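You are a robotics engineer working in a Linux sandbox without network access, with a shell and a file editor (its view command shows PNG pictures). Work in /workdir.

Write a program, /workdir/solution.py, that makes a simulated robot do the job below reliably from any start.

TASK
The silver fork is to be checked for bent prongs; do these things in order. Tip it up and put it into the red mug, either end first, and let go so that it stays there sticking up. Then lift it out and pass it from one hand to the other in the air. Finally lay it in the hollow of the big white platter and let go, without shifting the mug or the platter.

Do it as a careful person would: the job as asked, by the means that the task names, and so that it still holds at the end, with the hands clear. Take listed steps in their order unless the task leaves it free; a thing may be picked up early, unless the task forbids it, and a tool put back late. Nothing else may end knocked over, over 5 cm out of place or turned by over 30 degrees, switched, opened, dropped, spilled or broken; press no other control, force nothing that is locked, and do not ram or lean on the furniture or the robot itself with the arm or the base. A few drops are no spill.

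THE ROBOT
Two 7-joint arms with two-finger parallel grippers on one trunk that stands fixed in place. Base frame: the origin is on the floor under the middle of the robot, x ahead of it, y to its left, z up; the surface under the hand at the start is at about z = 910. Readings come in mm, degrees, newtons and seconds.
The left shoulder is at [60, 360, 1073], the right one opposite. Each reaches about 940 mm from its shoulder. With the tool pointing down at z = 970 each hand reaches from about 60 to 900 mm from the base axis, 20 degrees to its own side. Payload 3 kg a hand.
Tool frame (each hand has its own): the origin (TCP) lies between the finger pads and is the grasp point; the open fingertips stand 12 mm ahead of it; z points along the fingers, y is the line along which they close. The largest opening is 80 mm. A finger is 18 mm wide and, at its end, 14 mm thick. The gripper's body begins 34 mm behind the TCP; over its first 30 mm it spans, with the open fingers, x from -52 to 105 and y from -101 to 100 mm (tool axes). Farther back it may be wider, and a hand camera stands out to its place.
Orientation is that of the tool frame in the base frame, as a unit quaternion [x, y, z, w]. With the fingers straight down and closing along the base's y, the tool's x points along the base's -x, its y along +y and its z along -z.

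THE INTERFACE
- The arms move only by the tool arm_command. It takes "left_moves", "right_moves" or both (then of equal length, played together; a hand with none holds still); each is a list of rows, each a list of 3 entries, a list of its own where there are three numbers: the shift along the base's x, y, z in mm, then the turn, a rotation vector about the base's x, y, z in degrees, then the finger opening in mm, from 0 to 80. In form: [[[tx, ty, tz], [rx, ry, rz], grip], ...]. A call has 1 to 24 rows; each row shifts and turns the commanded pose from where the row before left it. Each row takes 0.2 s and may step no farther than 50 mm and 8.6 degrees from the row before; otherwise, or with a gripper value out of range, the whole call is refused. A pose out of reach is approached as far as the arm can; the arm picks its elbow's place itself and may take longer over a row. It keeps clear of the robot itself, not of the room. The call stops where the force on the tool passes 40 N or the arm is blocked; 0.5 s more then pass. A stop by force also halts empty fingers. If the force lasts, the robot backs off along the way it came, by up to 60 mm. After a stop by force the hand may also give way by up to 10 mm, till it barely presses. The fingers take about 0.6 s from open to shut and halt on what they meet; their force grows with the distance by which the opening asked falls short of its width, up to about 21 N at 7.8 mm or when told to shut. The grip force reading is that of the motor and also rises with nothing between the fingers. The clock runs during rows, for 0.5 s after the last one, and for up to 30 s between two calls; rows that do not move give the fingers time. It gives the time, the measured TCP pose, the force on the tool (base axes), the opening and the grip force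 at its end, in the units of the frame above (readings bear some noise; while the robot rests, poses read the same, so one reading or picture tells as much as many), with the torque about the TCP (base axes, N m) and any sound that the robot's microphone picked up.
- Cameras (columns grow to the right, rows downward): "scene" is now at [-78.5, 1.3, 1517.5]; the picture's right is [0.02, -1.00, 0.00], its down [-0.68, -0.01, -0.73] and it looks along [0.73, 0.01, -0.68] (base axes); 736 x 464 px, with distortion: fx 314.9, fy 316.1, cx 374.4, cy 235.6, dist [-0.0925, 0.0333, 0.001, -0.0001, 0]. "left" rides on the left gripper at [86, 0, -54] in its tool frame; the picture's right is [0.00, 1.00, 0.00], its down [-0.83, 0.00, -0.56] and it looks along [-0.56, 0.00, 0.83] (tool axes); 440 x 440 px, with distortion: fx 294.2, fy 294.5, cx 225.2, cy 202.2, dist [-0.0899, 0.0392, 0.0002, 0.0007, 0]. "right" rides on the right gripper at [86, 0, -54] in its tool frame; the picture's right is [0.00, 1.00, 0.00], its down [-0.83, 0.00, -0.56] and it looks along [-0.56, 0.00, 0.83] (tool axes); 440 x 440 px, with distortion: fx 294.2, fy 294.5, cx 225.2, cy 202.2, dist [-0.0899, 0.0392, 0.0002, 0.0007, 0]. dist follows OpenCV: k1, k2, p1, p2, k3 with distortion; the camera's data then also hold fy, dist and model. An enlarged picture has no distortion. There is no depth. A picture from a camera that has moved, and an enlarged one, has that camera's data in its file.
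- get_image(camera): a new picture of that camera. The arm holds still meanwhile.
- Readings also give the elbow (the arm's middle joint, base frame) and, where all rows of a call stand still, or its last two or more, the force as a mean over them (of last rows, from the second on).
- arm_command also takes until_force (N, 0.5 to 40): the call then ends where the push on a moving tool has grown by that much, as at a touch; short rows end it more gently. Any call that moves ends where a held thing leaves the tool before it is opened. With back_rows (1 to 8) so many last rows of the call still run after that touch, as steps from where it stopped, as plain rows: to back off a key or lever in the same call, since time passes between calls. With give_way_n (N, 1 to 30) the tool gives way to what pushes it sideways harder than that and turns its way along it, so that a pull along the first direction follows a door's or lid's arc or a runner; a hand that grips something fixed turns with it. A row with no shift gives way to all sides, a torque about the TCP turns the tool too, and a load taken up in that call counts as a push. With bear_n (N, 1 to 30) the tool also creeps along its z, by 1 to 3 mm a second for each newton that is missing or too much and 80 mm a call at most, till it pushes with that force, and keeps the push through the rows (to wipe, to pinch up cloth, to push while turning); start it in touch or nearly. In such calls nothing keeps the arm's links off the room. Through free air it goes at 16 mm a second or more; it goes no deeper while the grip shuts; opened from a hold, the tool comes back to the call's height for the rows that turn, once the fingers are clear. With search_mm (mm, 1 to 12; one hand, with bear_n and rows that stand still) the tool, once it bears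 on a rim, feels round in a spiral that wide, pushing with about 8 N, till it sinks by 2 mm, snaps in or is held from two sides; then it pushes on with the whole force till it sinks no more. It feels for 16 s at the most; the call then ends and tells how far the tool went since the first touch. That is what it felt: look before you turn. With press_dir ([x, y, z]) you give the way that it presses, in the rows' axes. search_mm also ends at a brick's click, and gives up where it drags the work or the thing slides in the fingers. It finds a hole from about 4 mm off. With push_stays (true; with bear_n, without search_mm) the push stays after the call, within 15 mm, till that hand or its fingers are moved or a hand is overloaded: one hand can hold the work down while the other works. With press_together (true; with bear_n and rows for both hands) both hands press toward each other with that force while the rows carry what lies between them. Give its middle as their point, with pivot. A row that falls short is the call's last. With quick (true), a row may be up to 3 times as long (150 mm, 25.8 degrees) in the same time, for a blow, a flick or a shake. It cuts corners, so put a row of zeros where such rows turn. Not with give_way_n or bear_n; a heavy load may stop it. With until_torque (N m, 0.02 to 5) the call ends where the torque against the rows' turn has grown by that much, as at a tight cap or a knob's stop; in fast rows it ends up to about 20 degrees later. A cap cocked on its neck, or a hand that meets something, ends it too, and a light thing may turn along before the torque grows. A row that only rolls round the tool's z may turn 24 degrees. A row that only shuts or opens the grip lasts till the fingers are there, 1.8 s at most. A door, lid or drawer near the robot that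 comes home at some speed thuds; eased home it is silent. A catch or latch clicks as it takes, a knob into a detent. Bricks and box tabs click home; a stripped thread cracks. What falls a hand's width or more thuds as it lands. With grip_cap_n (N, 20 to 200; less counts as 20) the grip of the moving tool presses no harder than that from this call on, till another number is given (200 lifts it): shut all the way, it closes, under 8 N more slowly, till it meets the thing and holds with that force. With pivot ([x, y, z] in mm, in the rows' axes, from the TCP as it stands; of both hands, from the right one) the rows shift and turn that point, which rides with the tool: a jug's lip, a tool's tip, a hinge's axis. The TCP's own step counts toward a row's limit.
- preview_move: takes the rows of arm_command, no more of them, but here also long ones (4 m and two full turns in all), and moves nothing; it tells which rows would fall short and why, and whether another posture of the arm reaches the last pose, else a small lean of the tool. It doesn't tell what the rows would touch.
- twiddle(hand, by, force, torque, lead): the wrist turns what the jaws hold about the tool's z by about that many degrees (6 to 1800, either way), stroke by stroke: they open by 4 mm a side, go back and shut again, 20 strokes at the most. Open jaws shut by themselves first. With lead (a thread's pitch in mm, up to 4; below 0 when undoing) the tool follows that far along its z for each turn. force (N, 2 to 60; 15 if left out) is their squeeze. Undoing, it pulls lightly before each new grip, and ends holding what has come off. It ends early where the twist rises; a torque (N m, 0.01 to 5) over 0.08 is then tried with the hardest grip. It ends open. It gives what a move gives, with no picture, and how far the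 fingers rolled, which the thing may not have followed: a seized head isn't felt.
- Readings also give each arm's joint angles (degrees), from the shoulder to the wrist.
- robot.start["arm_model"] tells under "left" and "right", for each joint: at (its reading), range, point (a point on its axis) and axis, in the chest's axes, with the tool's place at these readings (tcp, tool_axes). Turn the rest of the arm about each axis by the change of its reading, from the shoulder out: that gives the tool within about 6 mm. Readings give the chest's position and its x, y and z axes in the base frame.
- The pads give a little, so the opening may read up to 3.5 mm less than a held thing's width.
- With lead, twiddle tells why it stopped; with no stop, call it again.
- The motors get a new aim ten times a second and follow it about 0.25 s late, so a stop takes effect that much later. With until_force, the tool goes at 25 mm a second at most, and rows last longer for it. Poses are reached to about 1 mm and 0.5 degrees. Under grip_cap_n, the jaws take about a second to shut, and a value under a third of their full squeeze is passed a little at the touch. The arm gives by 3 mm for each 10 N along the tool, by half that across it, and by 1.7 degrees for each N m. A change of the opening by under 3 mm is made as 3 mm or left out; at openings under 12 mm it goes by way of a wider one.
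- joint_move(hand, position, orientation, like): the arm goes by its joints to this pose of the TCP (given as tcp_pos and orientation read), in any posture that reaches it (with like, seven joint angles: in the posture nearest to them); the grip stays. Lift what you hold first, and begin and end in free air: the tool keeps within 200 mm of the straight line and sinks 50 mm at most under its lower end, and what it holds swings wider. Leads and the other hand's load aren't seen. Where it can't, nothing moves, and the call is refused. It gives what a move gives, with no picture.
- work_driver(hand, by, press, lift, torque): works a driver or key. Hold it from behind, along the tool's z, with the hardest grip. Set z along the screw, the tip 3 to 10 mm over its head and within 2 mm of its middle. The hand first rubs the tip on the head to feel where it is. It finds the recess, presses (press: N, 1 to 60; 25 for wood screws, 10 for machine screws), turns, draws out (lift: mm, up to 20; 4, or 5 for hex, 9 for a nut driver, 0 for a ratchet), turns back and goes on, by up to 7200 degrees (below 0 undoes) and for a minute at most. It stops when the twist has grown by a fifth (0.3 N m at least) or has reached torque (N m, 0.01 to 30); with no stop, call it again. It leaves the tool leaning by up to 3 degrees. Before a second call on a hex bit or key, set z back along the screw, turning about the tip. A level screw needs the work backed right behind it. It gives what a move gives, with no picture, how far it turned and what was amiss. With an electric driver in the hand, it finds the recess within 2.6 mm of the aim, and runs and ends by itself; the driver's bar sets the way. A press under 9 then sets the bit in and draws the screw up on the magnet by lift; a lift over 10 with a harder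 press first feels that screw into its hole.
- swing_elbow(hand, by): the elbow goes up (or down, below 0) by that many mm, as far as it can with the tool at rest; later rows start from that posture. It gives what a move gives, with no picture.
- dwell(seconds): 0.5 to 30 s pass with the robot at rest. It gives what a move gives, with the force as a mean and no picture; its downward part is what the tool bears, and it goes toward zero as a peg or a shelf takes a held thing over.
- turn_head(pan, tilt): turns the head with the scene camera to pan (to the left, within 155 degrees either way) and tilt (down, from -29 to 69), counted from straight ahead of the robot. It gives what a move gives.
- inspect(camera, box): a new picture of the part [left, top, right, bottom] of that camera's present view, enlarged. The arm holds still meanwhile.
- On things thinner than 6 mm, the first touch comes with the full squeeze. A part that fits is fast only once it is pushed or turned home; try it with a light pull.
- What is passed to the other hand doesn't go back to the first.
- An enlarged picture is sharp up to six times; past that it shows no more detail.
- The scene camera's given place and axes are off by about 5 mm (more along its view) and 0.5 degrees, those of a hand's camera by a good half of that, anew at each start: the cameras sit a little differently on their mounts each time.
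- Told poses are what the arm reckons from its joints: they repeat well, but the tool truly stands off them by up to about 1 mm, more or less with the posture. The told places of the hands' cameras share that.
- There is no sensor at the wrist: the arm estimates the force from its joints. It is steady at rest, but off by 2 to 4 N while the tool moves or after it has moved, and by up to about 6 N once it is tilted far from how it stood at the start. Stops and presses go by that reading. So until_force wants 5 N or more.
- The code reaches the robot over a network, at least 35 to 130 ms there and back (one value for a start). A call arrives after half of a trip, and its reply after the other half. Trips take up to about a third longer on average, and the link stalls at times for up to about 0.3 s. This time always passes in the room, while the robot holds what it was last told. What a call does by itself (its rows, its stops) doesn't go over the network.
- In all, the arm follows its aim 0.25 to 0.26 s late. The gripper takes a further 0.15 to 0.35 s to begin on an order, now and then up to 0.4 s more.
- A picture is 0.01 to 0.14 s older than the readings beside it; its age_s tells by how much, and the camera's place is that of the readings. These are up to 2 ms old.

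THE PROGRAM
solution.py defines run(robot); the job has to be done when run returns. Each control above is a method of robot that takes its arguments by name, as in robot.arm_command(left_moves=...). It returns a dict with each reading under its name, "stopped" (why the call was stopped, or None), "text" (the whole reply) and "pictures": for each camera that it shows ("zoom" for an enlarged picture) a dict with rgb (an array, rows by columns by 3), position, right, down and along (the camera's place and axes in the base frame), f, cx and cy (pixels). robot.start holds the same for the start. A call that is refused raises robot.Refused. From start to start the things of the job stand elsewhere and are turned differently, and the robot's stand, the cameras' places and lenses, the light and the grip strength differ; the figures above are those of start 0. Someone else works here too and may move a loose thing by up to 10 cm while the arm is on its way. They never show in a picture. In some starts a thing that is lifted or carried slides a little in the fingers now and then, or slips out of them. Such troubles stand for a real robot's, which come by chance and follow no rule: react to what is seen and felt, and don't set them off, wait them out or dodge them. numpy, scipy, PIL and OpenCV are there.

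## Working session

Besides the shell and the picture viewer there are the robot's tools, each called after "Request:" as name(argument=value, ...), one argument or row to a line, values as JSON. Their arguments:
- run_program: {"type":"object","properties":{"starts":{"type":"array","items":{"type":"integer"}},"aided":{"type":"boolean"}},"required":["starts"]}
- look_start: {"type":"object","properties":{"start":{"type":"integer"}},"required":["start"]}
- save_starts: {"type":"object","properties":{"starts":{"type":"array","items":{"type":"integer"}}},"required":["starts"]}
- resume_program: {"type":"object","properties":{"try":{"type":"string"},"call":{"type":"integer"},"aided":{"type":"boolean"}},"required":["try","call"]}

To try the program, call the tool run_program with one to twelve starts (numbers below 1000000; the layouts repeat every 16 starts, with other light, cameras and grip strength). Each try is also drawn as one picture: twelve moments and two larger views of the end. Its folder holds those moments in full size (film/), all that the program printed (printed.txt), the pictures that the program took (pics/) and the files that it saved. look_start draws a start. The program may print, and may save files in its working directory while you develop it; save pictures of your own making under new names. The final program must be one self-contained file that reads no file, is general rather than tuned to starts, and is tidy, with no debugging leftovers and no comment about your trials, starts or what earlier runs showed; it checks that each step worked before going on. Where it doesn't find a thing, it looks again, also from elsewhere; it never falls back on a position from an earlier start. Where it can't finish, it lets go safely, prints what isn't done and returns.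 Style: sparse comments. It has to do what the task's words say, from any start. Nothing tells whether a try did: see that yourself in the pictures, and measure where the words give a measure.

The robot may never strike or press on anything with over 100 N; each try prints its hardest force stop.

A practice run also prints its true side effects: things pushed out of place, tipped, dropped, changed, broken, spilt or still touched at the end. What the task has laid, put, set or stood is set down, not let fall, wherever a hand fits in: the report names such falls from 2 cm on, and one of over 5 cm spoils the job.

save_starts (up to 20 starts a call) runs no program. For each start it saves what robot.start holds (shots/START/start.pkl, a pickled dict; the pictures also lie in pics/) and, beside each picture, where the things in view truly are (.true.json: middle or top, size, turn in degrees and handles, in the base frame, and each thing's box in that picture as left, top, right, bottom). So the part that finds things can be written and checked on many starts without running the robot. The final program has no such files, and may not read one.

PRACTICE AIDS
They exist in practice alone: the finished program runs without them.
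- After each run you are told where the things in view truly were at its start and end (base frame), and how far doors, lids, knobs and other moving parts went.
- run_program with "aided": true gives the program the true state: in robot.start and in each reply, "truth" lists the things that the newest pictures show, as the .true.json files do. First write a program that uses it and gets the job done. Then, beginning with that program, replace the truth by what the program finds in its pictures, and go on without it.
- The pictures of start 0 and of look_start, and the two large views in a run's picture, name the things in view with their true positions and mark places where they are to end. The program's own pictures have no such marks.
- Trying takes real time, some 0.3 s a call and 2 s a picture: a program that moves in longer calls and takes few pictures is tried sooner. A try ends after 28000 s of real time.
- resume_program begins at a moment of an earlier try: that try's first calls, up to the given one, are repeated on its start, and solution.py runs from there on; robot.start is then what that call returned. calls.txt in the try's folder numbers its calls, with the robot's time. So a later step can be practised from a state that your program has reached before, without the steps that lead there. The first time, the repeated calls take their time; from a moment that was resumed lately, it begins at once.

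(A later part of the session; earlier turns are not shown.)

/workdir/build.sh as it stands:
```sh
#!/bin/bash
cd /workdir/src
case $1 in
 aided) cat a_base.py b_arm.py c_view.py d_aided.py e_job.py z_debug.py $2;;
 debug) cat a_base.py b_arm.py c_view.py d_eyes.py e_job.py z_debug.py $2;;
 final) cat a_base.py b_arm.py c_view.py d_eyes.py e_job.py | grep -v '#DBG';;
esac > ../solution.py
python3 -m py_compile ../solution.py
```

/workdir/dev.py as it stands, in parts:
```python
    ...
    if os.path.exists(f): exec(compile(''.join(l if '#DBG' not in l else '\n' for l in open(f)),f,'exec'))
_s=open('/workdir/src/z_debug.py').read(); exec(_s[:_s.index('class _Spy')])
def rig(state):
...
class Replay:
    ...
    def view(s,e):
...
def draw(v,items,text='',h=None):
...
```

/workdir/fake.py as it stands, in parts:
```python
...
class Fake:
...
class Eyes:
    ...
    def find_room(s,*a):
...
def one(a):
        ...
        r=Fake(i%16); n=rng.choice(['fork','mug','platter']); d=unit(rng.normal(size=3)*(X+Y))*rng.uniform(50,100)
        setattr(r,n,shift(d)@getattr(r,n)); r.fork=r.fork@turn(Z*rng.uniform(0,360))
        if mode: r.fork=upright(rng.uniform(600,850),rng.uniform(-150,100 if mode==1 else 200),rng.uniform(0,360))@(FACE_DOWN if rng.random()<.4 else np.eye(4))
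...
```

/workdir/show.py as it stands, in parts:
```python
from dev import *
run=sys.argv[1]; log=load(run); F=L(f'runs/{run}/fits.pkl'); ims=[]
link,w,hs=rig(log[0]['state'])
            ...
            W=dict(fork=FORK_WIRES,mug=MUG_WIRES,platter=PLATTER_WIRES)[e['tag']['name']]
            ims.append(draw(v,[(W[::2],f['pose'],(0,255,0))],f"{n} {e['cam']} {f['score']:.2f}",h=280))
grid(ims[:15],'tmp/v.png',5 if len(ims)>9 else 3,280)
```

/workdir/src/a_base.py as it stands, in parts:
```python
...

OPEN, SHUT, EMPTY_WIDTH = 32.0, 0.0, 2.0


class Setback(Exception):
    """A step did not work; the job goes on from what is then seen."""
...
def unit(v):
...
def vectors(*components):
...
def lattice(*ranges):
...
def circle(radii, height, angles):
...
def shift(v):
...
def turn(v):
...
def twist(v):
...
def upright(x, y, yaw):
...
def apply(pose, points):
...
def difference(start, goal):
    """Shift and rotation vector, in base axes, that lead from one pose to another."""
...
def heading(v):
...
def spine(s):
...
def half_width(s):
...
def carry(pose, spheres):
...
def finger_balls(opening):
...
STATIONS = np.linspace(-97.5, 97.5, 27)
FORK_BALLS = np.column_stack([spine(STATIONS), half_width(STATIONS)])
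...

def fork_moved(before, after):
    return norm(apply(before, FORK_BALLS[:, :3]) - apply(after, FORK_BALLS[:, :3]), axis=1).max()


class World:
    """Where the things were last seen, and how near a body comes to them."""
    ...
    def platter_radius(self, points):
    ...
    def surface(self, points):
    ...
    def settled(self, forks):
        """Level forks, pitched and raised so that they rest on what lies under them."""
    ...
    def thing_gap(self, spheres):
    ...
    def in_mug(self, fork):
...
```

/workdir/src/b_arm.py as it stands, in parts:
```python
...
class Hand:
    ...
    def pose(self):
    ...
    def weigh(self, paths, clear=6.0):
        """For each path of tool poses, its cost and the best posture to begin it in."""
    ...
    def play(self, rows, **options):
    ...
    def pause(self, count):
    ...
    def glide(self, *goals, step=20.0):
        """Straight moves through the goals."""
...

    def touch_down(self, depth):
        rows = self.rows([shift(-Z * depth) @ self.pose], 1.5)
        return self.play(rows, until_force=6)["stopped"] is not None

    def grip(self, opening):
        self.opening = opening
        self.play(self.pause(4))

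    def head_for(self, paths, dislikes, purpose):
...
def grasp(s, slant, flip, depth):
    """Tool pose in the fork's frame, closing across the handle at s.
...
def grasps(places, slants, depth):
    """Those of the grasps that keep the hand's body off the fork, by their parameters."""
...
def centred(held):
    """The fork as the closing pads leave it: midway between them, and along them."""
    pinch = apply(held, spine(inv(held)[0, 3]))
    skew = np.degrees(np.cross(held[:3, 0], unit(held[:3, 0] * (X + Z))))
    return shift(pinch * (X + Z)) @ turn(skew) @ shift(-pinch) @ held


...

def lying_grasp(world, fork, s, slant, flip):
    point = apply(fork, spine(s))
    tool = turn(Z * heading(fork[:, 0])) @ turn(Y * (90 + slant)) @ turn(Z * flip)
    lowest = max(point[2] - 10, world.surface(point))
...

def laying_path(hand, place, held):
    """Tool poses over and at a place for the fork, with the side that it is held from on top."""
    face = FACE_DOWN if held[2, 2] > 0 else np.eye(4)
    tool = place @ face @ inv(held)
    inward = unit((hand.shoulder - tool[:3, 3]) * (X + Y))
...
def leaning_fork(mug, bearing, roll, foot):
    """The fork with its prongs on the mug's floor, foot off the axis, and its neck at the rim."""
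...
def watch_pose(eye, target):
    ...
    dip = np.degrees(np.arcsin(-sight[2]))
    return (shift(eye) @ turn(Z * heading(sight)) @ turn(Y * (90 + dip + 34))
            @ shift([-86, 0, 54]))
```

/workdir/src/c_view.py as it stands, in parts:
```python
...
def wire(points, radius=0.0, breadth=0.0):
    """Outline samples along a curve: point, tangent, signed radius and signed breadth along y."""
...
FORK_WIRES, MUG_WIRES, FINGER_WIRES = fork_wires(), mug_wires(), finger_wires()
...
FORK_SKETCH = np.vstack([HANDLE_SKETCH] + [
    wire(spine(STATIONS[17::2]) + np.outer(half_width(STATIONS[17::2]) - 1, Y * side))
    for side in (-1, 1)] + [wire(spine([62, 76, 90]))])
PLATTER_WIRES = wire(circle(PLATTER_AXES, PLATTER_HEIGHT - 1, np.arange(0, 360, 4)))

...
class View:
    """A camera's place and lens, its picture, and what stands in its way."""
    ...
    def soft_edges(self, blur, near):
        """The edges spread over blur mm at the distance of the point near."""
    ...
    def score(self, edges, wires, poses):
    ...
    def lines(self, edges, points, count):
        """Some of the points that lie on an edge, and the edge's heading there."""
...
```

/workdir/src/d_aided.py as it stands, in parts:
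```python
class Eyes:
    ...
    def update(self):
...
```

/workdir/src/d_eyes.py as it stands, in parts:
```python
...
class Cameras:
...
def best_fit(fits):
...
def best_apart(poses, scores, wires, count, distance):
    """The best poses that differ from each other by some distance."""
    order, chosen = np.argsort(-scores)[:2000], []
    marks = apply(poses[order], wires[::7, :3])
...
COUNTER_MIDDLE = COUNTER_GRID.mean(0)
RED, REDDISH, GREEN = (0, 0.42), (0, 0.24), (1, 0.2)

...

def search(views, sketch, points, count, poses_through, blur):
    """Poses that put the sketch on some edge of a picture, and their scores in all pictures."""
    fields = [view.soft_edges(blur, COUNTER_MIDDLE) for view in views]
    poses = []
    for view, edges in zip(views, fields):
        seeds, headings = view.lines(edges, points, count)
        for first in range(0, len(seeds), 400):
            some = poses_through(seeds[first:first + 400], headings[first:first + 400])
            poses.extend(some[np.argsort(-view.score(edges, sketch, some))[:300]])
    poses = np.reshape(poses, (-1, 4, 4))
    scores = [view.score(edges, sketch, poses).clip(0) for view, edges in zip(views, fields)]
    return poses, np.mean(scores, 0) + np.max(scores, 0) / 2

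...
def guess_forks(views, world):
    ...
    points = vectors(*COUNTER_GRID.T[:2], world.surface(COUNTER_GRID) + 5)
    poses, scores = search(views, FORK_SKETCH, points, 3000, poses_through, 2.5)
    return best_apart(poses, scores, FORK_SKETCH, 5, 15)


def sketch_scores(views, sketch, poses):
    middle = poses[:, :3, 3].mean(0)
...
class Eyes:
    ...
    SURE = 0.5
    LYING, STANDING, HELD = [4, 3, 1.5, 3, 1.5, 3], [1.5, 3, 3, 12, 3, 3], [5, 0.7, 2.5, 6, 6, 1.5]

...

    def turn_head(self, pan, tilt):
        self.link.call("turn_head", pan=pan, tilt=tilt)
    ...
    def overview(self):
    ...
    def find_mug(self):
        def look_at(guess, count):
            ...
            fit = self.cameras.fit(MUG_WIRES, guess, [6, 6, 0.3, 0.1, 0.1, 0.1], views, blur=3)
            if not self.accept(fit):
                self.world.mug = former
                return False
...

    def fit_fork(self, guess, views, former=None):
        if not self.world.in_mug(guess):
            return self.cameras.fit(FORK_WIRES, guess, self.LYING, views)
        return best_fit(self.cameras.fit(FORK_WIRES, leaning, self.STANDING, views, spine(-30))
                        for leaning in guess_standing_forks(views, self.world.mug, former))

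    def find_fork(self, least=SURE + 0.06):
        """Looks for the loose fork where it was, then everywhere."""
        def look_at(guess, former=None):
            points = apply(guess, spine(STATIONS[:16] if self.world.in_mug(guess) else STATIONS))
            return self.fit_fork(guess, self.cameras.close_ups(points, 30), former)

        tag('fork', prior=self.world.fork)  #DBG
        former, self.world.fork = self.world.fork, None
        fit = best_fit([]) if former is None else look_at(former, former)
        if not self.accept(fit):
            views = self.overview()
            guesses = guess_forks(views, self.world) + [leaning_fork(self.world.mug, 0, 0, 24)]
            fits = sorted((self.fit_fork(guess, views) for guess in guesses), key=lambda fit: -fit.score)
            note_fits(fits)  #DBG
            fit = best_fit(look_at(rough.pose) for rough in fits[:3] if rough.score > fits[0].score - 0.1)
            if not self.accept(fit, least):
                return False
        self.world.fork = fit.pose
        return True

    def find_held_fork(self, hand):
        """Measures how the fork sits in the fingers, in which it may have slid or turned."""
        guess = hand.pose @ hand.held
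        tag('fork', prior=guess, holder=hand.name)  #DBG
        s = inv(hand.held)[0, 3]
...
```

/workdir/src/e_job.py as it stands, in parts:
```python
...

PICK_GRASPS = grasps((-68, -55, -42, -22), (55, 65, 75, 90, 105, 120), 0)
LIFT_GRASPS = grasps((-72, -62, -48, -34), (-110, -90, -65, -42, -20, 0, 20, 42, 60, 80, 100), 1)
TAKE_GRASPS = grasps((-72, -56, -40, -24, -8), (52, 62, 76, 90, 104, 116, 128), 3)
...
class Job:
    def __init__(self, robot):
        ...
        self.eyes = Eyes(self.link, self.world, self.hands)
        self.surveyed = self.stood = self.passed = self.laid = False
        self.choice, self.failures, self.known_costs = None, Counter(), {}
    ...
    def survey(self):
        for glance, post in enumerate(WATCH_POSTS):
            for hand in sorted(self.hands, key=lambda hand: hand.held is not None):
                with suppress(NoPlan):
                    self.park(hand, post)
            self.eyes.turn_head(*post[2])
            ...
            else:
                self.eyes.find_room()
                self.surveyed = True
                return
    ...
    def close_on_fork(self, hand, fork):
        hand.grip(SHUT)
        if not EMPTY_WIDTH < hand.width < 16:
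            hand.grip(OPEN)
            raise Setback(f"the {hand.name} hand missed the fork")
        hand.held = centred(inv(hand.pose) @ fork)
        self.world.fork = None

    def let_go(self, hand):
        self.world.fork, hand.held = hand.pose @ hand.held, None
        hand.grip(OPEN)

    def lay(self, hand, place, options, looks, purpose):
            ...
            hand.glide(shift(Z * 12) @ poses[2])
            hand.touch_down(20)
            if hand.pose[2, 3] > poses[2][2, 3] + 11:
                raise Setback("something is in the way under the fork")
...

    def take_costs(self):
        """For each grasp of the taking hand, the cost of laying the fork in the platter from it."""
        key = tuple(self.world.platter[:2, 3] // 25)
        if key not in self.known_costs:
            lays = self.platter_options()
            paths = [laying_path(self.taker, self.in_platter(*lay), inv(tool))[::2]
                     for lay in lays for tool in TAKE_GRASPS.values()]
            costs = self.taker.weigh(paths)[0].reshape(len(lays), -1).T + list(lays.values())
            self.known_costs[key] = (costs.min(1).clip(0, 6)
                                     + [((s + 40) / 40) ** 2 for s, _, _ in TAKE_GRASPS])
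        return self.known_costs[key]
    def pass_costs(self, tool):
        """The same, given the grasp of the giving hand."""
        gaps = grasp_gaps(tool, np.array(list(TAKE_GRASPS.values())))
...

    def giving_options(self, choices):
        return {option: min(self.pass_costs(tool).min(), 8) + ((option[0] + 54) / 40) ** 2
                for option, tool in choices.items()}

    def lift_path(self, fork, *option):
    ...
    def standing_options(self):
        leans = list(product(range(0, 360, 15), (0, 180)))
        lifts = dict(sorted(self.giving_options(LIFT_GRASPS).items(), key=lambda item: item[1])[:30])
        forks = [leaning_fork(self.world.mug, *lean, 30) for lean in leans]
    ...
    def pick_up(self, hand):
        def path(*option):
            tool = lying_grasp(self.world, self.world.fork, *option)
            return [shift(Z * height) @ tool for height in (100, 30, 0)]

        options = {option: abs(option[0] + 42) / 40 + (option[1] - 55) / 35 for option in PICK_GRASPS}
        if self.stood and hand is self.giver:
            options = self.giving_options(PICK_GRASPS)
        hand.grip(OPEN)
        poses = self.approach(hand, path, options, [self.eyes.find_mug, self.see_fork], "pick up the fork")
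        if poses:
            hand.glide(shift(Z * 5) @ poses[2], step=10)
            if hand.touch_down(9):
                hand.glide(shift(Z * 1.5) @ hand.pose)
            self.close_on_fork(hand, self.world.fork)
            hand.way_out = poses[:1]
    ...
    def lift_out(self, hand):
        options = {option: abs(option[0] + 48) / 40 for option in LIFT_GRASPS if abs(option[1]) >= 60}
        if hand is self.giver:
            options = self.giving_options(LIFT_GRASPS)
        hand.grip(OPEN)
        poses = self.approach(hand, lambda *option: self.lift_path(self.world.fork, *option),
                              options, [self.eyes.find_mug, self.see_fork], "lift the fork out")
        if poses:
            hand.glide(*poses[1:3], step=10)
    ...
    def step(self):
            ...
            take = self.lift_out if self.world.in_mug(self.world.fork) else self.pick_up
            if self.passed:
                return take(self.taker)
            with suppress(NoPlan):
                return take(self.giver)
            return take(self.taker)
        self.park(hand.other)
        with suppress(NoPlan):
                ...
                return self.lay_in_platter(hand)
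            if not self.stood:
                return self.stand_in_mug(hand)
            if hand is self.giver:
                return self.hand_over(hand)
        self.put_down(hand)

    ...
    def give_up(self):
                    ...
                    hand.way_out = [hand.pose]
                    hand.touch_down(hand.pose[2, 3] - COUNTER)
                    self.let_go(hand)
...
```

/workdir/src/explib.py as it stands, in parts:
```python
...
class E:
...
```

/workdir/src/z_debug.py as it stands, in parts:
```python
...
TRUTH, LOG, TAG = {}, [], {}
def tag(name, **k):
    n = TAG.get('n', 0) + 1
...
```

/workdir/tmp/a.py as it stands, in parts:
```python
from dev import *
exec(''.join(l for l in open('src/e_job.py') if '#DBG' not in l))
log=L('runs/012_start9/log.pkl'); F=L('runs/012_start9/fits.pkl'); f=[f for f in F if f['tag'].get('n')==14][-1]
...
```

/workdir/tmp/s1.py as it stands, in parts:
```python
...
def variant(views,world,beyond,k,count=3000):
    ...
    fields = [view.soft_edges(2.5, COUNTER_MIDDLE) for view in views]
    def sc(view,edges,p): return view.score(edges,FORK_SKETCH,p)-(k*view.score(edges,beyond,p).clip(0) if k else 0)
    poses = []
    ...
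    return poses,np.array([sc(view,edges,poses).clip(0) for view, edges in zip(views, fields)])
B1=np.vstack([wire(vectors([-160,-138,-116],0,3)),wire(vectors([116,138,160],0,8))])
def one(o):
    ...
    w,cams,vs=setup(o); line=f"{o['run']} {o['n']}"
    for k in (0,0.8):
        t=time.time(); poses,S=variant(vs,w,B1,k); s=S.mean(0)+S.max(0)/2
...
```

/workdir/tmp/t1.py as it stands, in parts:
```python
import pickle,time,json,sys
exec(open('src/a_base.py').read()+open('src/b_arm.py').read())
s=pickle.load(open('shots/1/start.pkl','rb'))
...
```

```bash
cd /workdir && python3 - <<'E'
s=open('tmp/s1.py').read()
s=s.replace("def sc(view,edges,p): return view.score(edges,FORK_SKETCH,p)-(k*view.score(edges,beyond,p).clip(0) if k else 0)",
"wide={id(v):v.soft_edges(k[1],COUNTER_MIDDLE) for v in views}\n    def sc(view,edges,p): return view.score(edges,FORK_SKETCH,p)-k[0]*view.score(wide[id(view)],beyond,p).clip(0)")
s=s.replace("for k in (0,0.8):","for k in ((1,7),(1.3,10)):").replace("[-160,-138,-116]","[-165,-145,-125]").replace("[116,138,160]","[125,145,165]")
open('tmp/s1.py','w').write(s)
E
./py tmp/s1.py
```

```text
012_start0 1 | true 1.08 [0.1 0.7 1. ] near 0.94 false 0.71 [932. 636.] | true 1.05 [0.1 0.7 1. ] near 0.94 false 0.69 [932. 636.] 4
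011_start9 1 | true 0.83 [0.6 0.8 0. ] near 0.73 false 0.76 [460. -91.] | true 0.83 [0.6 0.8 0. ] near 0.73 false 0.68 [763. -35.] 4
012_start9 1 | true 0.90 [0.8 0.8 0. ] near 0.80 false 0.74 [461. -91.] | true 0.90 [0.8 0.8 0. ] near 0.80 false 0.64 [771. -35.] 3
012_start3 1 | true 0.77 [0.5 0.7 0. ] near 0.70 false 0.80 [1181.  -48.] | true 0.72 [0.4 0.7 0. ] near 0.70 false 0.80 [1186.  -45.] 4
013_start1 7 | true 0.94 [0.5 0.7 0.6 0.6] near 0.77 false 0.79 [481. -60.] | true 0.96 [0.5 0.7 0.6 0.6] near 0.77 false 0.82 [481. -60.] 5
013_start1 1 | true 1.02 [0.7 0.5 0.8 0.7] near 0.90 false 0.85 [1182.  -57.] | true 0.90 [0.7 0.5 0.6 0.6] near 0.83 false 0.83 [483. -65.] 6
013_start1 10 | true 1.12 [0.6 0.6 0.8 0.8] near 0.93 false 0.91 [483. -77.] | true 1.12 [0.6 0.6 0.8 0.8] near 0.91 false 0.90 [483. -77.] 6
013_start11 1 | true 1.13 [0.7 0.6 0.8 0.8] near 1.02 false 0.82 [705.  49.] | true 1.07 [0.6 0.7 0.8 0.6] near 1.00 false 0.79 [705.  49.] 6
013_start12 1 | true 0.95 [0.7 0.5 0.9 0. ] near 0.87 false 0.79 [1110.   65.] | true 0.95 [0.7 0.5 0.9 0. ] near 0.86 false 0.75 [ 659. -449.] 6
013_start12 6 | true 1.02 [0.7 0.5 0.9 0.1] near 0.93 false 0.83 [1132. -161.] | true 1.00 [0.7 0.4 0.9 0.1] near 0.90 false 0.82 [1132. -161.] 5
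013_start12 25 | true 0.67 [0.7 0.5 0.1 0.1] near 0.68 false 0.74 [1133. -160.] | true 0.66 [0.7 0.5 0.1 0.1] near 0.68 false 0.74 [ 440. -100.] 4
013_start12 9 | true 0.84 [0.  0.6 0.9 0. ] near 0.67 false 0.89 [1123.  157.] | true 0.84 [0.  0.6 0.9 0. ] near 0.67 false 0.78 [1125.  157.] 7
013_start12 28 | true 1.26 [0.7 0.7 0.9 0.9] near 1.04 false 0.81 [1137. -163.] | true 1.26 [0.7 0.7 0.9 0.9] near 1.04 false 0.73 [1136. -161.] 6
013_start4 1 | true 0.85 [0.5 0.6 0.6 0.6] near 0.74 false 0.85 [1183.   -5.] | true 0.79 [0.6 0.5 0.5 0.4] near 0.73 false 0.86 [1183.   -5.] 6
013_start7 1 | true 1.20 [0.7 0.4 0.9 0.9] near 0.95 false 0.79 [422. -63.] | true 1.20 [0.7 0.4 0.9 0.9] near 0.95 false 0.79 [422. -63.] 6
013_start7 4 | true 1.25 [0.7 0.7 0.9 0.9] near 1.13 false 0.75 [438. -61.] | true 1.25 [0.7 0.7 0.9 0.9] near 1.13 false 0.77 [438. -61.] 5
013_start7 6 | true 1.24 [0.7 0.6 0.9 0.9] near 1.02 false 0.76 [422. -63.] | true 1.24 [0.7 0.6 0.9 0.9] near 1.02 false 0.77 [440. -73.] 5
013_start9 1 | true 1.11 [0.6 0.7 0.8 0.5] near 0.97 false 0.71 [ 791. -118.] | true 1.10 [0.6 0.7 0.8 0.5] near 0.96 false 0.71 [ 791. -118.] 6
```

```bash
cd /workdir && cat > tmp/m.py <<'E'
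from dev import *
ims=[]
for run,ns in (('013_start11',(15,20,25,9)),('013_start7',(4,9))):
    log=load(run); F=L(f'runs/{run}/fits.pkl'); link,w,hs=rig(log[0]['state'])
    for n in ns:
        e=[e for e in log if e['tag'].get('n')==n][0]; link.readings.update(e['state'])
        v=View(e['pic'],Cameras.NAMES.index(e['cam'])); v.pose=v.told@twist(F[-1]['cam'][0][v.camera]); m=true_poses(e['truth'])[0]; v.mug=m
        ims.append(draw(v,[(MUG_WIRES,m,(0,255,0))],f"{n} {e['cam']}",h=480))
grid(ims,'tmp/v.png',3,480)
E
./py tmp/m.py
```

```text
(no output)
```

View /workdir/tmp/v.png

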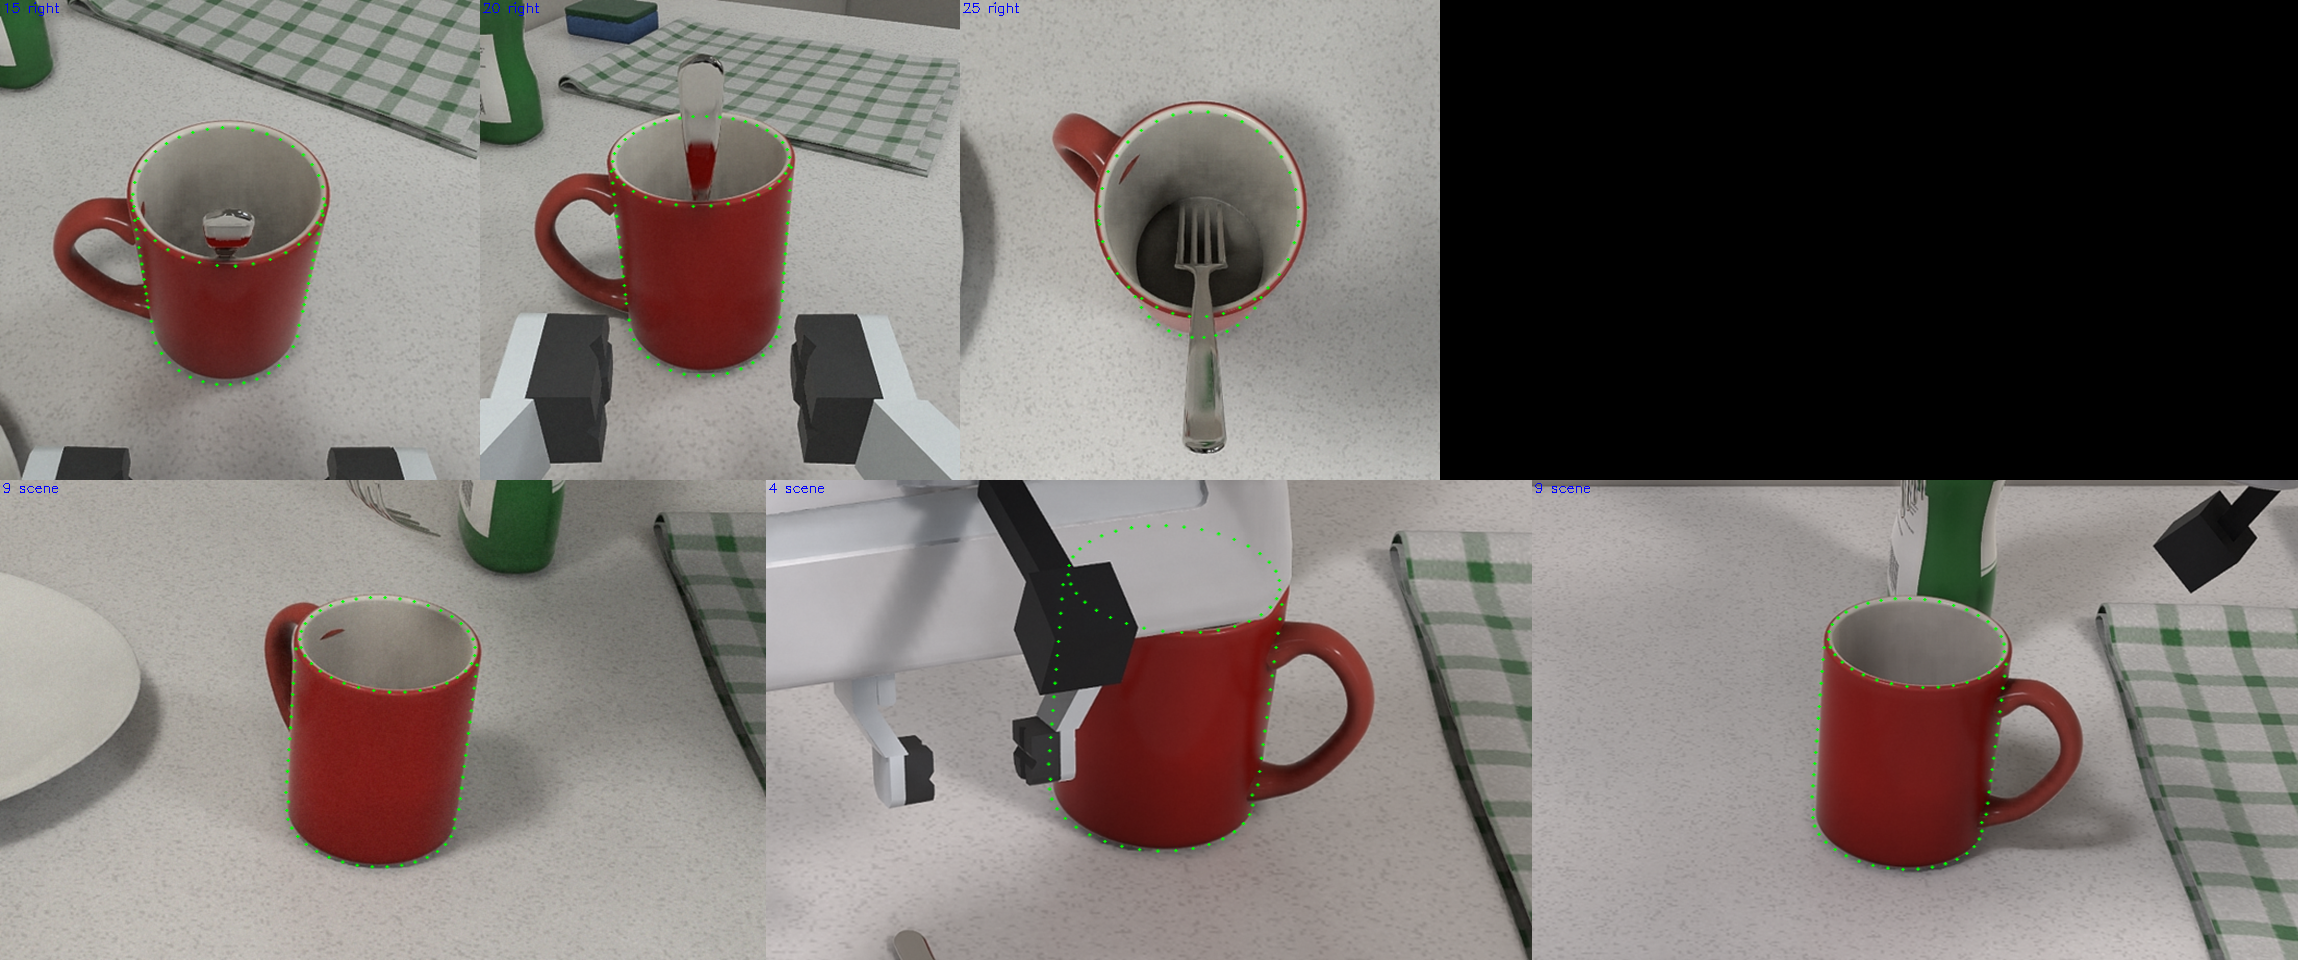

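```bash
cd /workdir && cp -r src tmp/src_013 && python3 - <<'E'
def edit(f,*pairs):
    s=open(f).read()
    for a,b in pairs:
        assert s.count(a)==1,(f,a,s.count(a))
        s=s.replace(a,b)
    open(f,'w').write(s)

edit('src/a_base.py',
('''def fork_moved(before, after):
    return norm(apply(before, FORK_BALLS[:, :3]) - apply(after, FORK_BALLS[:, :3]), axis=1).max()


''',''),
('OPEN, SHUT, EMPTY_WIDTH = 32.0, 0.0, 2.0\n','OPEN, SHUT, EMPTY_WIDTH = 32.0, 0.0, 2.0\nHAND_CAMERA, HAND_CAMERA_TILT = np.array([86.0, 0, -54]), 34.0\n'))
edit('src/z_debug.py',('def tag(name','''def fork_moved(before, after):
    return norm(apply(before, FORK_BALLS[:, :3]) - apply(after, FORK_BALLS[:, :3]), axis=1).max()
def tag(name'''))

edit('src/b_arm.py',
('''    skew = np.degrees(np.cross(held[:3, 0], unit(held[:3, 0] * (X + Z))))
    return''','''    axis = np.cross(held[:3, 1], Y) * np.sign(held[1, 1])
    skew = unit(axis) * np.degrees(np.arcsin(min(norm(axis), 1)))
    return'''),
('''def lying_grasp(world, fork, s, slant, flip):
    point = apply(fork, spine(s))
    tool = turn(Z * heading(fork[:, 0])) @''','''def lying_grasp(world, fork, s, slant, flip, skew=0):
    """A grasp from above. If it is askew, the closing fingers swing the fork round."""
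    point = apply(fork, spine(s))
    tool = turn(Z * (heading(fork[:, 0]) + skew)) @'''),
('''def laying_path(hand''','''def opening_for(skew):
    return OPEN + 0.012 * skew ** 2


def swings_freely(world, fork, tool, skew):
    turns = turn(np.outer([skew / 2, skew], Z))
    swung = carry(shift(tool[:3, 3]) @ turns @ shift(-tool[:3, 3]) @ fork, FORK_BALLS)
    return (world.thing_gap(carry(tool, finger_balls(opening_for(skew)))) > 4
            and world.thing_gap(swung).min() > 2
            and (swung[..., 2] > world.surface(swung[..., :3]) - 4).all())


def seen_end_on(tool):
    """Whether the hand's camera looks along the handle on its way to this grasp."""
    sights = unit(spine(-55) - apply(tool, HAND_CAMERA - np.outer([42, 85], Z)))
    return np.abs(sights[:, 0]).max() > np.cos(np.radians(25))


def laying_path(hand'''),
('tool = place @ face @ inv(held)','tool = place @ face @ inv(centred(held))'),
('''turn(Y * (90 + dip + 34))
            @ shift([-86, 0, 54]))''','''turn(Y * (90 + dip + HAND_CAMERA_TILT))
            @ shift(-HAND_CAMERA))'''))

edit('src/c_view.py',
('PLATTER_WIRES =','BEYOND_FORK = wire(vectors([-165, -145, -125, 125, 145, 165], 0, 5))\nPLATTER_WIRES ='))

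edit('src/d_eyes.py',
('''def search(views, sketch, points, count, poses_through, blur):
    """Poses that put the sketch on some edge of a picture, and their scores in all pictures."""
    fields = [view.soft_edges(blur, COUNTER_MIDDLE) for view in views]
    poses = []
    for view, edges in zip(views, fields):
        seeds, headings = view.lines(edges, points, count)
        for first in range(0, len(seeds), 400):
            some = poses_through(seeds[first:first + 400], headings[first:first + 400])
            poses.extend(some[np.argsort(-view.score(edges, sketch, some))[:300]])
    poses = np.reshape(poses, (-1, 4, 4))
    scores = [view.score(edges, sketch, poses).clip(0) for view, edges in zip(views, fields)]
''','''def search(views, sketch, points, count, poses_through, blur, beyond=None):
    """Poses that put the sketch on some edge, and their scores. Edges that run on beyond count against."""
    def rated(view, poses):
        scores = view.score(fine[view], sketch, poses)
        return scores if beyond is None else scores - view.score(coarse[view], beyond, poses).clip(0)

    fine, coarse = ({view: view.soft_edges(blur * factor, COUNTER_MIDDLE) for view in views}
                    for factor in (1, 3))
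    poses = []
    for view in views:
        seeds, headings = view.lines(fine[view], points, count)
        for first in range(0, len(seeds), 400):
            some = poses_through(seeds[first:first + 400], headings[first:first + 400])
            poses.extend(some[np.argsort(-rated(view, some))[:300]])
    poses = np.reshape(poses, (-1, 4, 4))
    scores = [rated(view, poses).clip(0) for view in views]
'''),
('''poses_through, 2.5)
    return best_apart(poses, scores, FORK_SKETCH, 5, 15)''','''poses_through, 2.5, BEYOND_FORK)
    return best_apart(poses, scores, FORK_SKETCH, 12, 45)'''),
('np.argsort(-scores)[:2000]','np.argsort(-scores)[:4000]'),
('HELD = [4, 3, 1.5, 3, 1.5, 3], [1.5, 3, 3, 12, 3, 3], [5, 0.7, 2.5, 6, 6, 1.5]','HELD = [4, 3, 1.5, 3, 1.5, 3], [1.5, 3, 3, 12, 3, 3], [5, 0.7, 2.5, 4, 6, 1.5]'),
('''    def turn_head(self''','''    def confirms(self, fit, former):
        """Less is asked of a fit that shows a thing just where it was."""
        stayed = fit.pose is not None and former is not None and norm(difference(former, fit.pose)[0]) < 8
        return self.accept(fit, self.SURE - 0.1 * stayed)

    def turn_head(self'''),
('''            if not self.accept(fit):
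                self.world.mug = former''','''            if not self.confirms(fit, former):
                self.world.mug = former'''),
('''        def look_at(guess, former=None):
            points = apply(guess, spine(STATIONS[:16] if self.world.in_mug(guess) else STATIONS))
            return self.fit_fork(guess, self.cameras.close_ups(points, 30), former)

        tag('fork', prior=self.world.fork)  #DBG
        former, self.world.fork = self.world.fork, None
        fit = best_fit([]) if former is None else look_at(former, former)
        if not self.accept(fit):
            views = self.overview()
            guesses = guess_forks(views, self.world) + [leaning_fork(self.world.mug, 0, 0, 24)]
            fits = sorted((self.fit_fork(guess, views) for guess in guesses), key=lambda fit: -fit.score)
            note_fits(fits)  #DBG
            fit = best_fit(look_at(rough.pose) for rough in fits[:3] if rough.score > fits[0].score - 0.1)
            if not self.accept(fit, least):
                return False
        self.world.fork = fit.pose
        return True
''','''        tag('fork', prior=self.world.fork)  #DBG
        former = self.world.fork
        if former is None:
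            found = False
        elif self.world.in_mug(former):
            fit = self.standing_fork(apply(former, spine(STATIONS[:16])), former)
            found = self.confirms(fit, former)
        else:
            fit = self.lying_fork(former)
            found = self.accept(fit, self.SURE + 0.06)
        if not found:
            fit = self.any_fork()
            found = self.accept(fit, least)
        if found:
            self.world.fork = fit.pose
        return found
'''),
('''    def fit_fork(self, guess, views, former=None):
        if not self.world.in_mug(guess):
            return self.cameras.fit(FORK_WIRES, guess, self.LYING, views)
        return best_fit(self.cameras.fit(FORK_WIRES, leaning, self.STANDING, views, spine(-30))
                        for leaning in guess_standing_forks(views, self.world.mug, former))
''','''    def standing_fork(self, points, former=None):
        views = self.cameras.close_ups(points, 30)
        return best_fit(self.cameras.fit(FORK_WIRES, leaning, self.STANDING, views, spine(-30))
                        for leaning in guess_standing_forks(views, self.world.mug, former))

    def lying_fork(self, *guesses):
        views = self.cameras.close_ups(apply(guesses[0], spine(STATIONS)), 30)
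        return best_fit(self.cameras.fit(FORK_WIRES, guess, self.LYING, views) for guess in guesses)

    def any_fork(self):
        """The best of close looks into the mug and at whatever else resembles the fork."""
        views = self.overview()
        roughs = sorted((self.cameras.fit(FORK_WIRES, guess, self.LYING, views)
                         for guess in guess_forks(views, self.world)), key=lambda fit: -fit.score)
        note_fits(roughs[:6])  #DBG
        fit = self.standing_fork(apply(self.world.mug, OVER_MUG))
        note_fits([fit])  #DBG
        for rough in roughs[:3]:
            if fit.score < self.SURE + 0.1:
                fit = best_fit([fit, self.lying_fork(rough.pose, *lookalikes(self.world, rough.pose))])
        return fit
'''),
('''def sketch_scores(''','''def lookalikes(world, fork):
    """The lying fork turned over, turned round and moved along itself."""
    alongs, yaws, rolls = lattice((-14, 0, 14), (0, 180), (0, 180)).T
    level = upright(*fork[:2, 3], heading(fork[:, 0]) + yaws)
    return world.settled(level @ shift(np.outer(alongs, X)) @ turn(np.outer(rolls, X)))


def sketch_scores('''),
('RED, REDDISH, GREEN =','OVER_MUG = np.vstack([circle(80, 170, np.arange(0, 360, 45)), circle(30, 105, np.arange(0, 360, 90))])\nRED, REDDISH, GREEN ='),
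('guess = hand.pose @ hand.held\n','guess = hand.pose @ centred(hand.held)\n'))

edit('src/e_job.py',
('''LIFT_GRASPS = grasps((-72, -62, -48, -34), (-110, -90, -65, -42, -20, 0, 20, 42, 60, 80, 100), 1)''',
'''PICK_SKEWS = (0, -20, 20, -40, 40, -60, 60)
LIFT_GRASPS = grasps((-72, -62, -48, -34), (-110, -90, -75, -55, -38, -20, 0, 20, 38, 55, 75, 100), 1)'''),
('self.surveyed = self.stood = self.passed','self.surveyed = self.stood = self.lifted = self.passed'),
('''            for hand in sorted(self.hands, key=lambda hand: hand.held is not None):
                with suppress(NoPlan):
                    self.park(hand, post)''','''            for hand in sorted(self.hands, key=lambda hand: hand is self.holder):
                if glance or hand is not self.holder:
                    with suppress(NoPlan):
                        self.park(hand, post)'''),
('''                self.eyes.find_room()
''','''                if not self.holder:
                    self.eyes.find_room()
'''),
('''            hand.touch_down(20)
            if hand.pose[2, 3] > poses[2][2, 3] + 11:''','''            hand.settle(20)
            if hand.pose[2, 3] > poses[2][2, 3] + 12.5:'''),
('''    def take_costs(self):
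        """For each grasp of the taking hand, the cost of laying the fork in the platter from it."""
        key = tuple(self.world.platter[:2, 3] // 25)
        if key not in self.known_costs:
            lays = self.platter_options()
            paths = [laying_path(self.taker, self.in_platter(*lay), inv(tool))[::2]
                     for lay in lays for tool in TAKE_GRASPS.values()]
            costs = self.taker.weigh(paths)[0].reshape(len(lays), -1).T + list(lays.values())
            self.known_costs[key] = (costs.min(1).clip(0, 6)
''','''    def lay_costs(self, hand, tools):
        """For each grasp, the cost of laying the fork in the platter from it."""
        lays = self.platter_options()
        paths = [laying_path(hand, self.in_platter(*lay), inv(tool))[::2] for lay in lays for tool in tools]
        costs = hand.weigh(paths)[0].reshape(len(lays), -1).T + list(lays.values())
        return costs.min(1).clip(0, 6)

    def take_costs(self):
        key = tuple(self.world.platter[:2, 3] // 25)
        if key not in self.known_costs:
            self.known_costs[key] = (self.lay_costs(self.taker, TAKE_GRASPS.values())
'''),
('"""The same, given the grasp of the giving hand."""','"""The cost of each grasp of the taking hand, given that of the giving hand."""'),
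('''    def giving_options(self, choices):
        return {option: min(self.pass_costs(tool).min(), 8) + ((option[0] + 54) / 40) ** 2
                for option, tool in choices.items()}
''','''    def picking_options(self, hand):
        world, fork = self.world, self.world.fork
        costs = [abs(s + 42) / 40 + (slant - 55) / 35 * (not self.passed) for s, slant, _ in PICK_GRASPS]
        if self.passed:
            costs += self.lay_costs(hand, [inv(fork) @ lying_grasp(world, fork, *way) for way in PICK_GRASPS])
        return {(*way, skew): cost + abs(skew) / 25
                for (way, cost), skew in product(zip(PICK_GRASPS, costs), PICK_SKEWS)
                if not skew or swings_freely(world, fork, lying_grasp(world, fork, *way, skew), skew)}

    def lifting_options(self, hand):
        if self.passed or hand is self.taker:
            return {(s, slant, flip): abs(s + 48) / 40 for s, slant, flip in LIFT_GRASPS if abs(slant) > 60}
        return {way: min(self.pass_costs(tool).min(), 8) + ((way[0] + 54) / 40) ** 2 + 2 * seen_end_on(tool)
                for way, tool in LIFT_GRASPS.items()}
'''),
('self.giving_options(LIFT_GRASPS).items()','self.lifting_options(self.giver).items()'),
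('''        options = {option: abs(option[0] + 42) / 40 + (option[1] - 55) / 35 for option in PICK_GRASPS}
        if self.stood and hand is self.giver:
            options = self.giving_options(PICK_GRASPS)
        hand.grip(OPEN)
        poses = self.approach(hand, path, options, [self.eyes.find_mug, self.see_fork], "pick up the fork")
        if poses:
            hand.glide(shift(Z * 5) @ poses[2], step=10)
            if hand.touch_down(9):
                hand.glide(shift(Z * 1.5) @ hand.pose)
''','''        self.lifted = False
        hand.grip(OPEN)
        poses = self.approach(hand, path, self.picking_options(hand),
                              [self.eyes.find_mug, self.see_fork], "pick up the fork")
        if poses:
            *_, skew = self.choice[1]
            hand.grip(opening_for(skew))
            hand.glide(shift(Z * 5) @ poses[2], step=10)
            hand.settle(9)
'''),
('''        options = {option: abs(option[0] + 48) / 40 for option in LIFT_GRASPS if abs(option[1]) >= 60}
        if hand is self.giver:
            options = self.giving_options(LIFT_GRASPS)
        hand.grip(OPEN)
        poses = self.approach(hand, lambda *option: self.lift_path(self.world.fork, *option),
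                              options, [self.eyes.find_mug, self.see_fork], "lift the fork out")
''','''        def path(*option):
            return self.lift_path(self.world.fork, *option)

        self.lifted = self.stood and hand is self.giver
        hand.grip(OPEN)
        poses = self.approach(hand, path, self.lifting_options(hand),
                              [self.eyes.find_mug, self.see_fork], "lift the fork out")
'''),
('''            if self.passed:
                return take(self.taker)
            with suppress(NoPlan):
                return take(self.giver)
            return take(self.taker)
''','''            hand = self.taker if self.passed else self.giver
            with suppress(NoPlan):
                return take(hand)
            return take(hand.other)
'''),
('''            if not self.stood:
                return self.stand_in_mug(hand)
            if hand is self.giver:
                return self.hand_over(hand)
        self.put_down(hand)''','''            return self.hand_over(hand) if self.lifted else self.stand_in_mug(hand)
        self.failures[self.choice] += 1
        return self.put_down(hand)'''))
edit('src/e_job.py',("costs = [abs(s + 42) / 40 + (slant - 55) / 35 * (not self.passed) for s, slant, _ in PICK_GRASPS]\n        if self.passed:\n            costs += self.lay_costs(hand, [inv(fork) @ lying_grasp(world, fork, *way) for way in PICK_GRASPS])\n        return {(*way, skew): cost + abs(skew) / 25",
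"if self.passed:\n            costs = self.lay_costs(hand, [inv(fork) @ lying_grasp(world, fork, *way) for way in PICK_GRASPS])\n        else:\n            costs = [(slant - 55) / 35 for _, slant, _ in PICK_GRASPS]\n        return {(*way, skew): cost + abs(way[0] + 42) / 40 + abs(skew) / 25"))
edit('src/b_arm.py',
('''    def touch_down(self, depth):
        rows = self.rows([shift(-Z * depth) @ self.pose], 1.5)
        return self.play(rows, until_force=6)["stopped"] is not None

    def grip(self, opening):
        self.opening = opening
        self.play(self.pause(4))
''','''    def settle(self, depth):
        """Feels for what is below, and comes just clear of it so that the fingers can move."""
        if self.play(self.rows([shift(-Z * depth) @ self.pose], 1.5), until_force=6)["stopped"]:
            self.glide(shift(Z * 1.8) @ self.pose)

    def grip(self, opening):
        if opening != self.opening or abs(self.width - opening) > 3:
            self.opening = opening
            self.play(self.pause(4 + int(abs(self.width - opening) / 30)))
'''))
edit('src/e_job.py',('hand.touch_down(hand.pose','hand.settle(hand.pose'))
E
sed -i 's/r.fork=r.fork@turn(Z\*rng.uniform(0,360))/r.fork=r.fork@turn(Z*rng.uniform(0,360))/' fake.py; time ./py fake.py 2 16 24 26 33 37 35 28 30; time ./py fake.py 1 24 28 32 34 37 19 21 22
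```

```text
24 FAIL fork [ 751. -136.] 120 up -1.0 mug [ 832. -159.] pl [807. 157.] 9 SETBACK the right hand has no way to pick up the fork
16 FAIL fork [846.  82.] 59 up -1.0 mug [659. -44.] pl [820. 186.] 19  r:pick 3.44[-68,65,180,0] r:layaside 1.2[640.0,40.0,0.0] l:pick 5.49[-68,90,0,0]SETBACK the right hand has no way to get out of the way
33 OK 6  l:pick 6.01[-68,120,0,60] l:lay 2.18[30,0]
26 OK 23  r:pick 6.75[-42,105,0,0] r:layaside 2.72[640.0,-80.0,0.0] l:pick 3.33[-55,65,180,0] l:lay 0.41[0,0]
37 OK 16  r:pick 3.43[-42,65,180,-60] r:lay 0.39[0,180]
35 OK 9  l:pick 0.23[-42,105,0,0] l:lay 0.16[0,180]
30 OK 6  l:pick 1.24[-42,120,0,0] l:lay 1.12[0,200]
28 OK 8  l:pick 7.01[-42,120,0,0] l:layaside 0.36[640.0,160.0,45.0] l:pick 1.28[-42,55,180,0] l:lay 1.16[0,-20]
24 FAIL fork [ 751. -140.] 120 up -1.0 mug [ 832. -159.] pl [807. 157.] 1 SETBACK the left hand has no way to pick up the fork
32 FAIL fork [842.  18.] -61 up 1.0 mug [735.  -7.] pl [904. 183.] 1 SETBACK the left hand has no way to pick up the fork
34 FAIL fork [820.  75.] -172 up 1.0 mug [ 756. -249.] pl [820. 177.] 1 SETBACK the left hand has no way to pick up the fork
37 OK 26  r:pick 2.84[-68,55,180,-40] r:stand 1.2[225,180,24] r:lift 0.86[-72,-20,0] r:hold 0.91 l:take 0.82[-24,90,0] l:lay 0.13[0,180]
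28 OK 36  l:pick 2.72[-42,120,0,0] l:layaside 0.35[640.0,-160.0,135.0] r:pick 4.37[-42,65,0,0] r:stand 5.06[150,0,24] r:lift 3.19[-72,-20,0] r:hold 3.08 l:take 3.31[-24,52,180] l:lay 1.73[-14,-20]
19 OK 36  r:pick 2.14[-42,105,180,0] r:layaside 0.13[640.0,-320.0,135.0] r:pick 0.08[-42,55,180,0] r:stand 3.67[225,0,12] r:lift 1.33[-72,0,180] r:hold 1.33 l:take 1.01[-24,128,0] l:lay 0.35[0,0]
21 OK 29  r:pick 1.01[-42,65,180,0] r:stand 3.72[225,0,12] r:lift 1.35[-72,0,180] r:hold 1.4 l:take 1.16[-24,128,0] l:lay 0.44[0,0]
22 OK 34  r:pick 1.75[-42,105,0,0] r:layaside 0.53[640.0,-320.0,315.0] r:pick 0.18[-42,55,180,0] r:stand 6.88[255,0,12] r:lift 4.77[-72,0,180] r:hold 4.91 l:take 4.61[-8,128,0] l:lay 0.29[0,180]
real	0m50.251s
user	1m25.917s
sys	0m4.997s

real	1m40.038s
user	2m29.430s
sys	0m6.600s
```

```bash
cd /workdir && cat > tmp/mc.py <<'E'
from fake import *
def one(i):
    r=Fake(i%16); rng=np.random.default_rng(i); f0=r.fork
    w=World();w.mug,w.platter=r.mug,r.platter
    while True:
        r.fork=shift(unit(rng.normal(size=3)*(X+Y))*rng.uniform(50,100))@f0; fb=carry(r.fork,FORK_BALLS)
        if w.thing_gap(fb)>5 and w.platter_radius(fb[:,:3]).min()>1.05: break
    if w.thing_gap(fb)>110: return 'far'
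    job=Job(r); job.eyes.find_room(); out=[]
    for hand in (job.giver,job.taker):
        hand.other.body=lambda:np.array([[0,0,0,1.]])
        o=job.picking_options(hand); P=[[shift(Z*h)@lying_grasp(job.world,r.fork,*k) for h in (100,30,0)] for k in o]
        c=hand.weigh(P)[0]+list(o.values())
        if np.isfinite(c.min()): return (hand.name,abs(list(o)[c.argmin()][3]))
    print(i,'fork',r.fork[:2,3].round(),round(heading(r.fork[:,0])),'mug in fork',apply(inv(r.fork),r.mug[:3,3])[:2].round(),'handle',apply(inv(r.fork)@r.mug,X*71)[:2].round(),'platter',w.platter_radius(fb[:,:3]).min().round(2),flush=True)
    return 'none'
from multiprocessing import Pool
print(Counter(Pool(2).map(one,range(480),4)))
E
time ./py tmp/mc.py
```

```text
16 fork [820. -94.] -8 mug in fork [-96.  74.] handle [-53.  18.] platter 2.23
24 fork [886.   7.] -4 mug in fork [ -42. -169.] handle [-45. -98.] platter 1.17
96 fork [826. -80.] -8 mug in fork [-100.   60.] handle [-58.   3.] platter 2.11
192 fork [849. -91.] -8 mug in fork [-124.   68.] handle [-81.  11.] platter 2.18
328 fork [895.   2.] -4 mug in fork [ -52. -165.] handle [-54. -95.] platter 1.2
429 fork [ 688. -119.] 103 mug in fork [-60. -53.] handle [ -48. -123.] platter 1.13
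443 fork [690. -96.] 81 mug in fork [-42. -55.] handle [   6. -107.] platter 1.17
464 fork [875. -85.] -8 mug in fork [-150.   58.] handle [-107.    1.] platter 2.11
477 fork [ 690. -150.] 103 mug in fork [-29. -58.] handle [ -17. -128.] platter 1.34
Counter({('right', 0): 247, 'far': 187, ('right', 20): 26, 'none': 9, ('right', 40): 7, ('right', 60): 2, ('left', 0): 2})
real	3m3.589s
user	5m38.184s
sys	0m3.154s
```

```bash
cd /workdir && cat > tmp/ed.py <<'E'
def edit(f,*pairs):
    s=open(f).read()
    for a,b in pairs:
        assert s.count(a)==1,(f,a,s.count(a))
        s=s.replace(a,b)
    open(f,'w').write(s)
E
./py - <<'E'
from tmp.ed import edit
edit('src/b_arm.py',
('''def opening_for(skew):
    return OPEN + 0.012 * skew ** 2


def swings_freely(world, fork, tool, skew):
    turns =''','''def opening_for(s, skew):
    return float(np.clip(20 + 2 * half_width(s) + 0.013 * skew ** 2, OPEN, 80))


def swings_freely(world, fork, s, slant, flip, skew):
    tool = lying_grasp(world, fork, s, slant, flip, skew)
    turns ='''),
('opening_for(skew)))) > 4','opening_for(s, skew)))) > 4'))
edit('src/e_job.py',
('grasps((-68, -55, -42, -22), ','grasps((-80, -68, -55, -42, -22, 6, 50), '),
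('swings_freely(world, fork, lying_grasp(world, fork, *way, skew), skew)','swings_freely(world, fork, *way, skew)'),
('''            *_, skew = self.choice[1]
            hand.grip(opening_for(skew))''','''            s, _, _, skew = self.choice[1]
            hand.grip(opening_for(s, skew))'''),
('''        if not EMPTY_WIDTH < hand.width < 16:
            hand.grip(OPEN)
            raise Setback(f"the {hand.name} hand missed the fork")
        hand.held = centred(inv(hand.pose) @ fork)
        self.world.fork = None
''','''        held = centred(inv(hand.pose) @ fork)
        if not EMPTY_WIDTH < hand.width < 2 * half_width(inv(held)[0, 3]) + 7:
            hand.grip(opening)
            raise Setback(f"the {hand.name} hand missed the fork")
        hand.held, self.world.fork = held, None
'''),
('''        hand.grip(SHUT)
''','''        opening = hand.opening
        hand.grip(SHUT)
'''),
('''        self.world.fork, hand.held = hand.pose @ hand.held, None
        hand.grip(OPEN)''','''        self.world.fork, hand.held = hand.pose @ hand.held, None
        hand.grip(max(OPEN, hand.width + 16))'''),
('''        self.lifted = False
        hand.grip(OPEN)''','''        self.lifted = False
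        self.park(hand.other)
        hand.grip(OPEN)'''),
('''hand is self.giver
        hand.grip(OPEN)''','''hand is self.giver
        self.park(hand.other)
        hand.grip(OPEN)'''))
E
sed -i 's/range(480),4/[16,24,96,192,328,429,443,464,477],1/; s/return (hand.name,abs(list(o)\[c.argmin()\]\[3\]))/return (hand.name,list(o)[c.argmin()])/' tmp/mc.py; ./py tmp/mc.py; ./py fake.py 1 24 32 34 ; ./py fake.py 2 16 24; ./build.sh debug
```

```text
24 fork [886.   7.] -4 mug in fork [ -42. -169.] handle [-45. -98.] platter 1.17
328 fork [895.   2.] -4 mug in fork [ -52. -165.] handle [-54. -95.] platter 1.2
Counter({'none': 2, ('right', (6, 75, 0, 0)): 1, ('right', (50, 65, 180, 0)): 1, ('right', (6, 65, 0, 20)): 1, ('right', (50, 75, 180, 0)): 1, ('right', (50, 90, 180, 0)): 1, ('right', (6, 55, 180, 0)): 1, ('right', (-80, 55, 180, 0)): 1})
32 OK 22  l:pick 2.11[-80,65,0,0] l:stand 3.27[195,0,24] r:lift 1.2[-72,-20,0] r:hold 1.87 l:take 1.34[-24,76,180] l:lay 0.64[0,0]
24 OK 34  r:pick 3.77[50,90,180,0] r:layaside 0.14[640.0,-320.0,135.0] r:pick 0.07[-42,55,180,0] r:stand 1.51[240,180,24] r:lift 1.09[-72,-20,0] r:hold 1.24 l:take 1.07[-24,128,0] l:lay 0.32[0,180]
34 OK 35  l:pick 4.51[50,90,180,0] l:layaside 0.65[640.0,-80.0,0.0] r:pick 0.15[-42,55,180,0] r:stand 1.52[105,180,24] r:lift 1.22[-72,0,180] r:hold 1.34 l:take 0.88[-24,90,180] l:lay 0.27[0,0]
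16 OK 10  l:pick 4.72[50,65,180,-40] l:lay 0.2[0,0]
24 OK 12  l:pick 2.91[50,105,180,0] l:lay 0.44[0,180]
```

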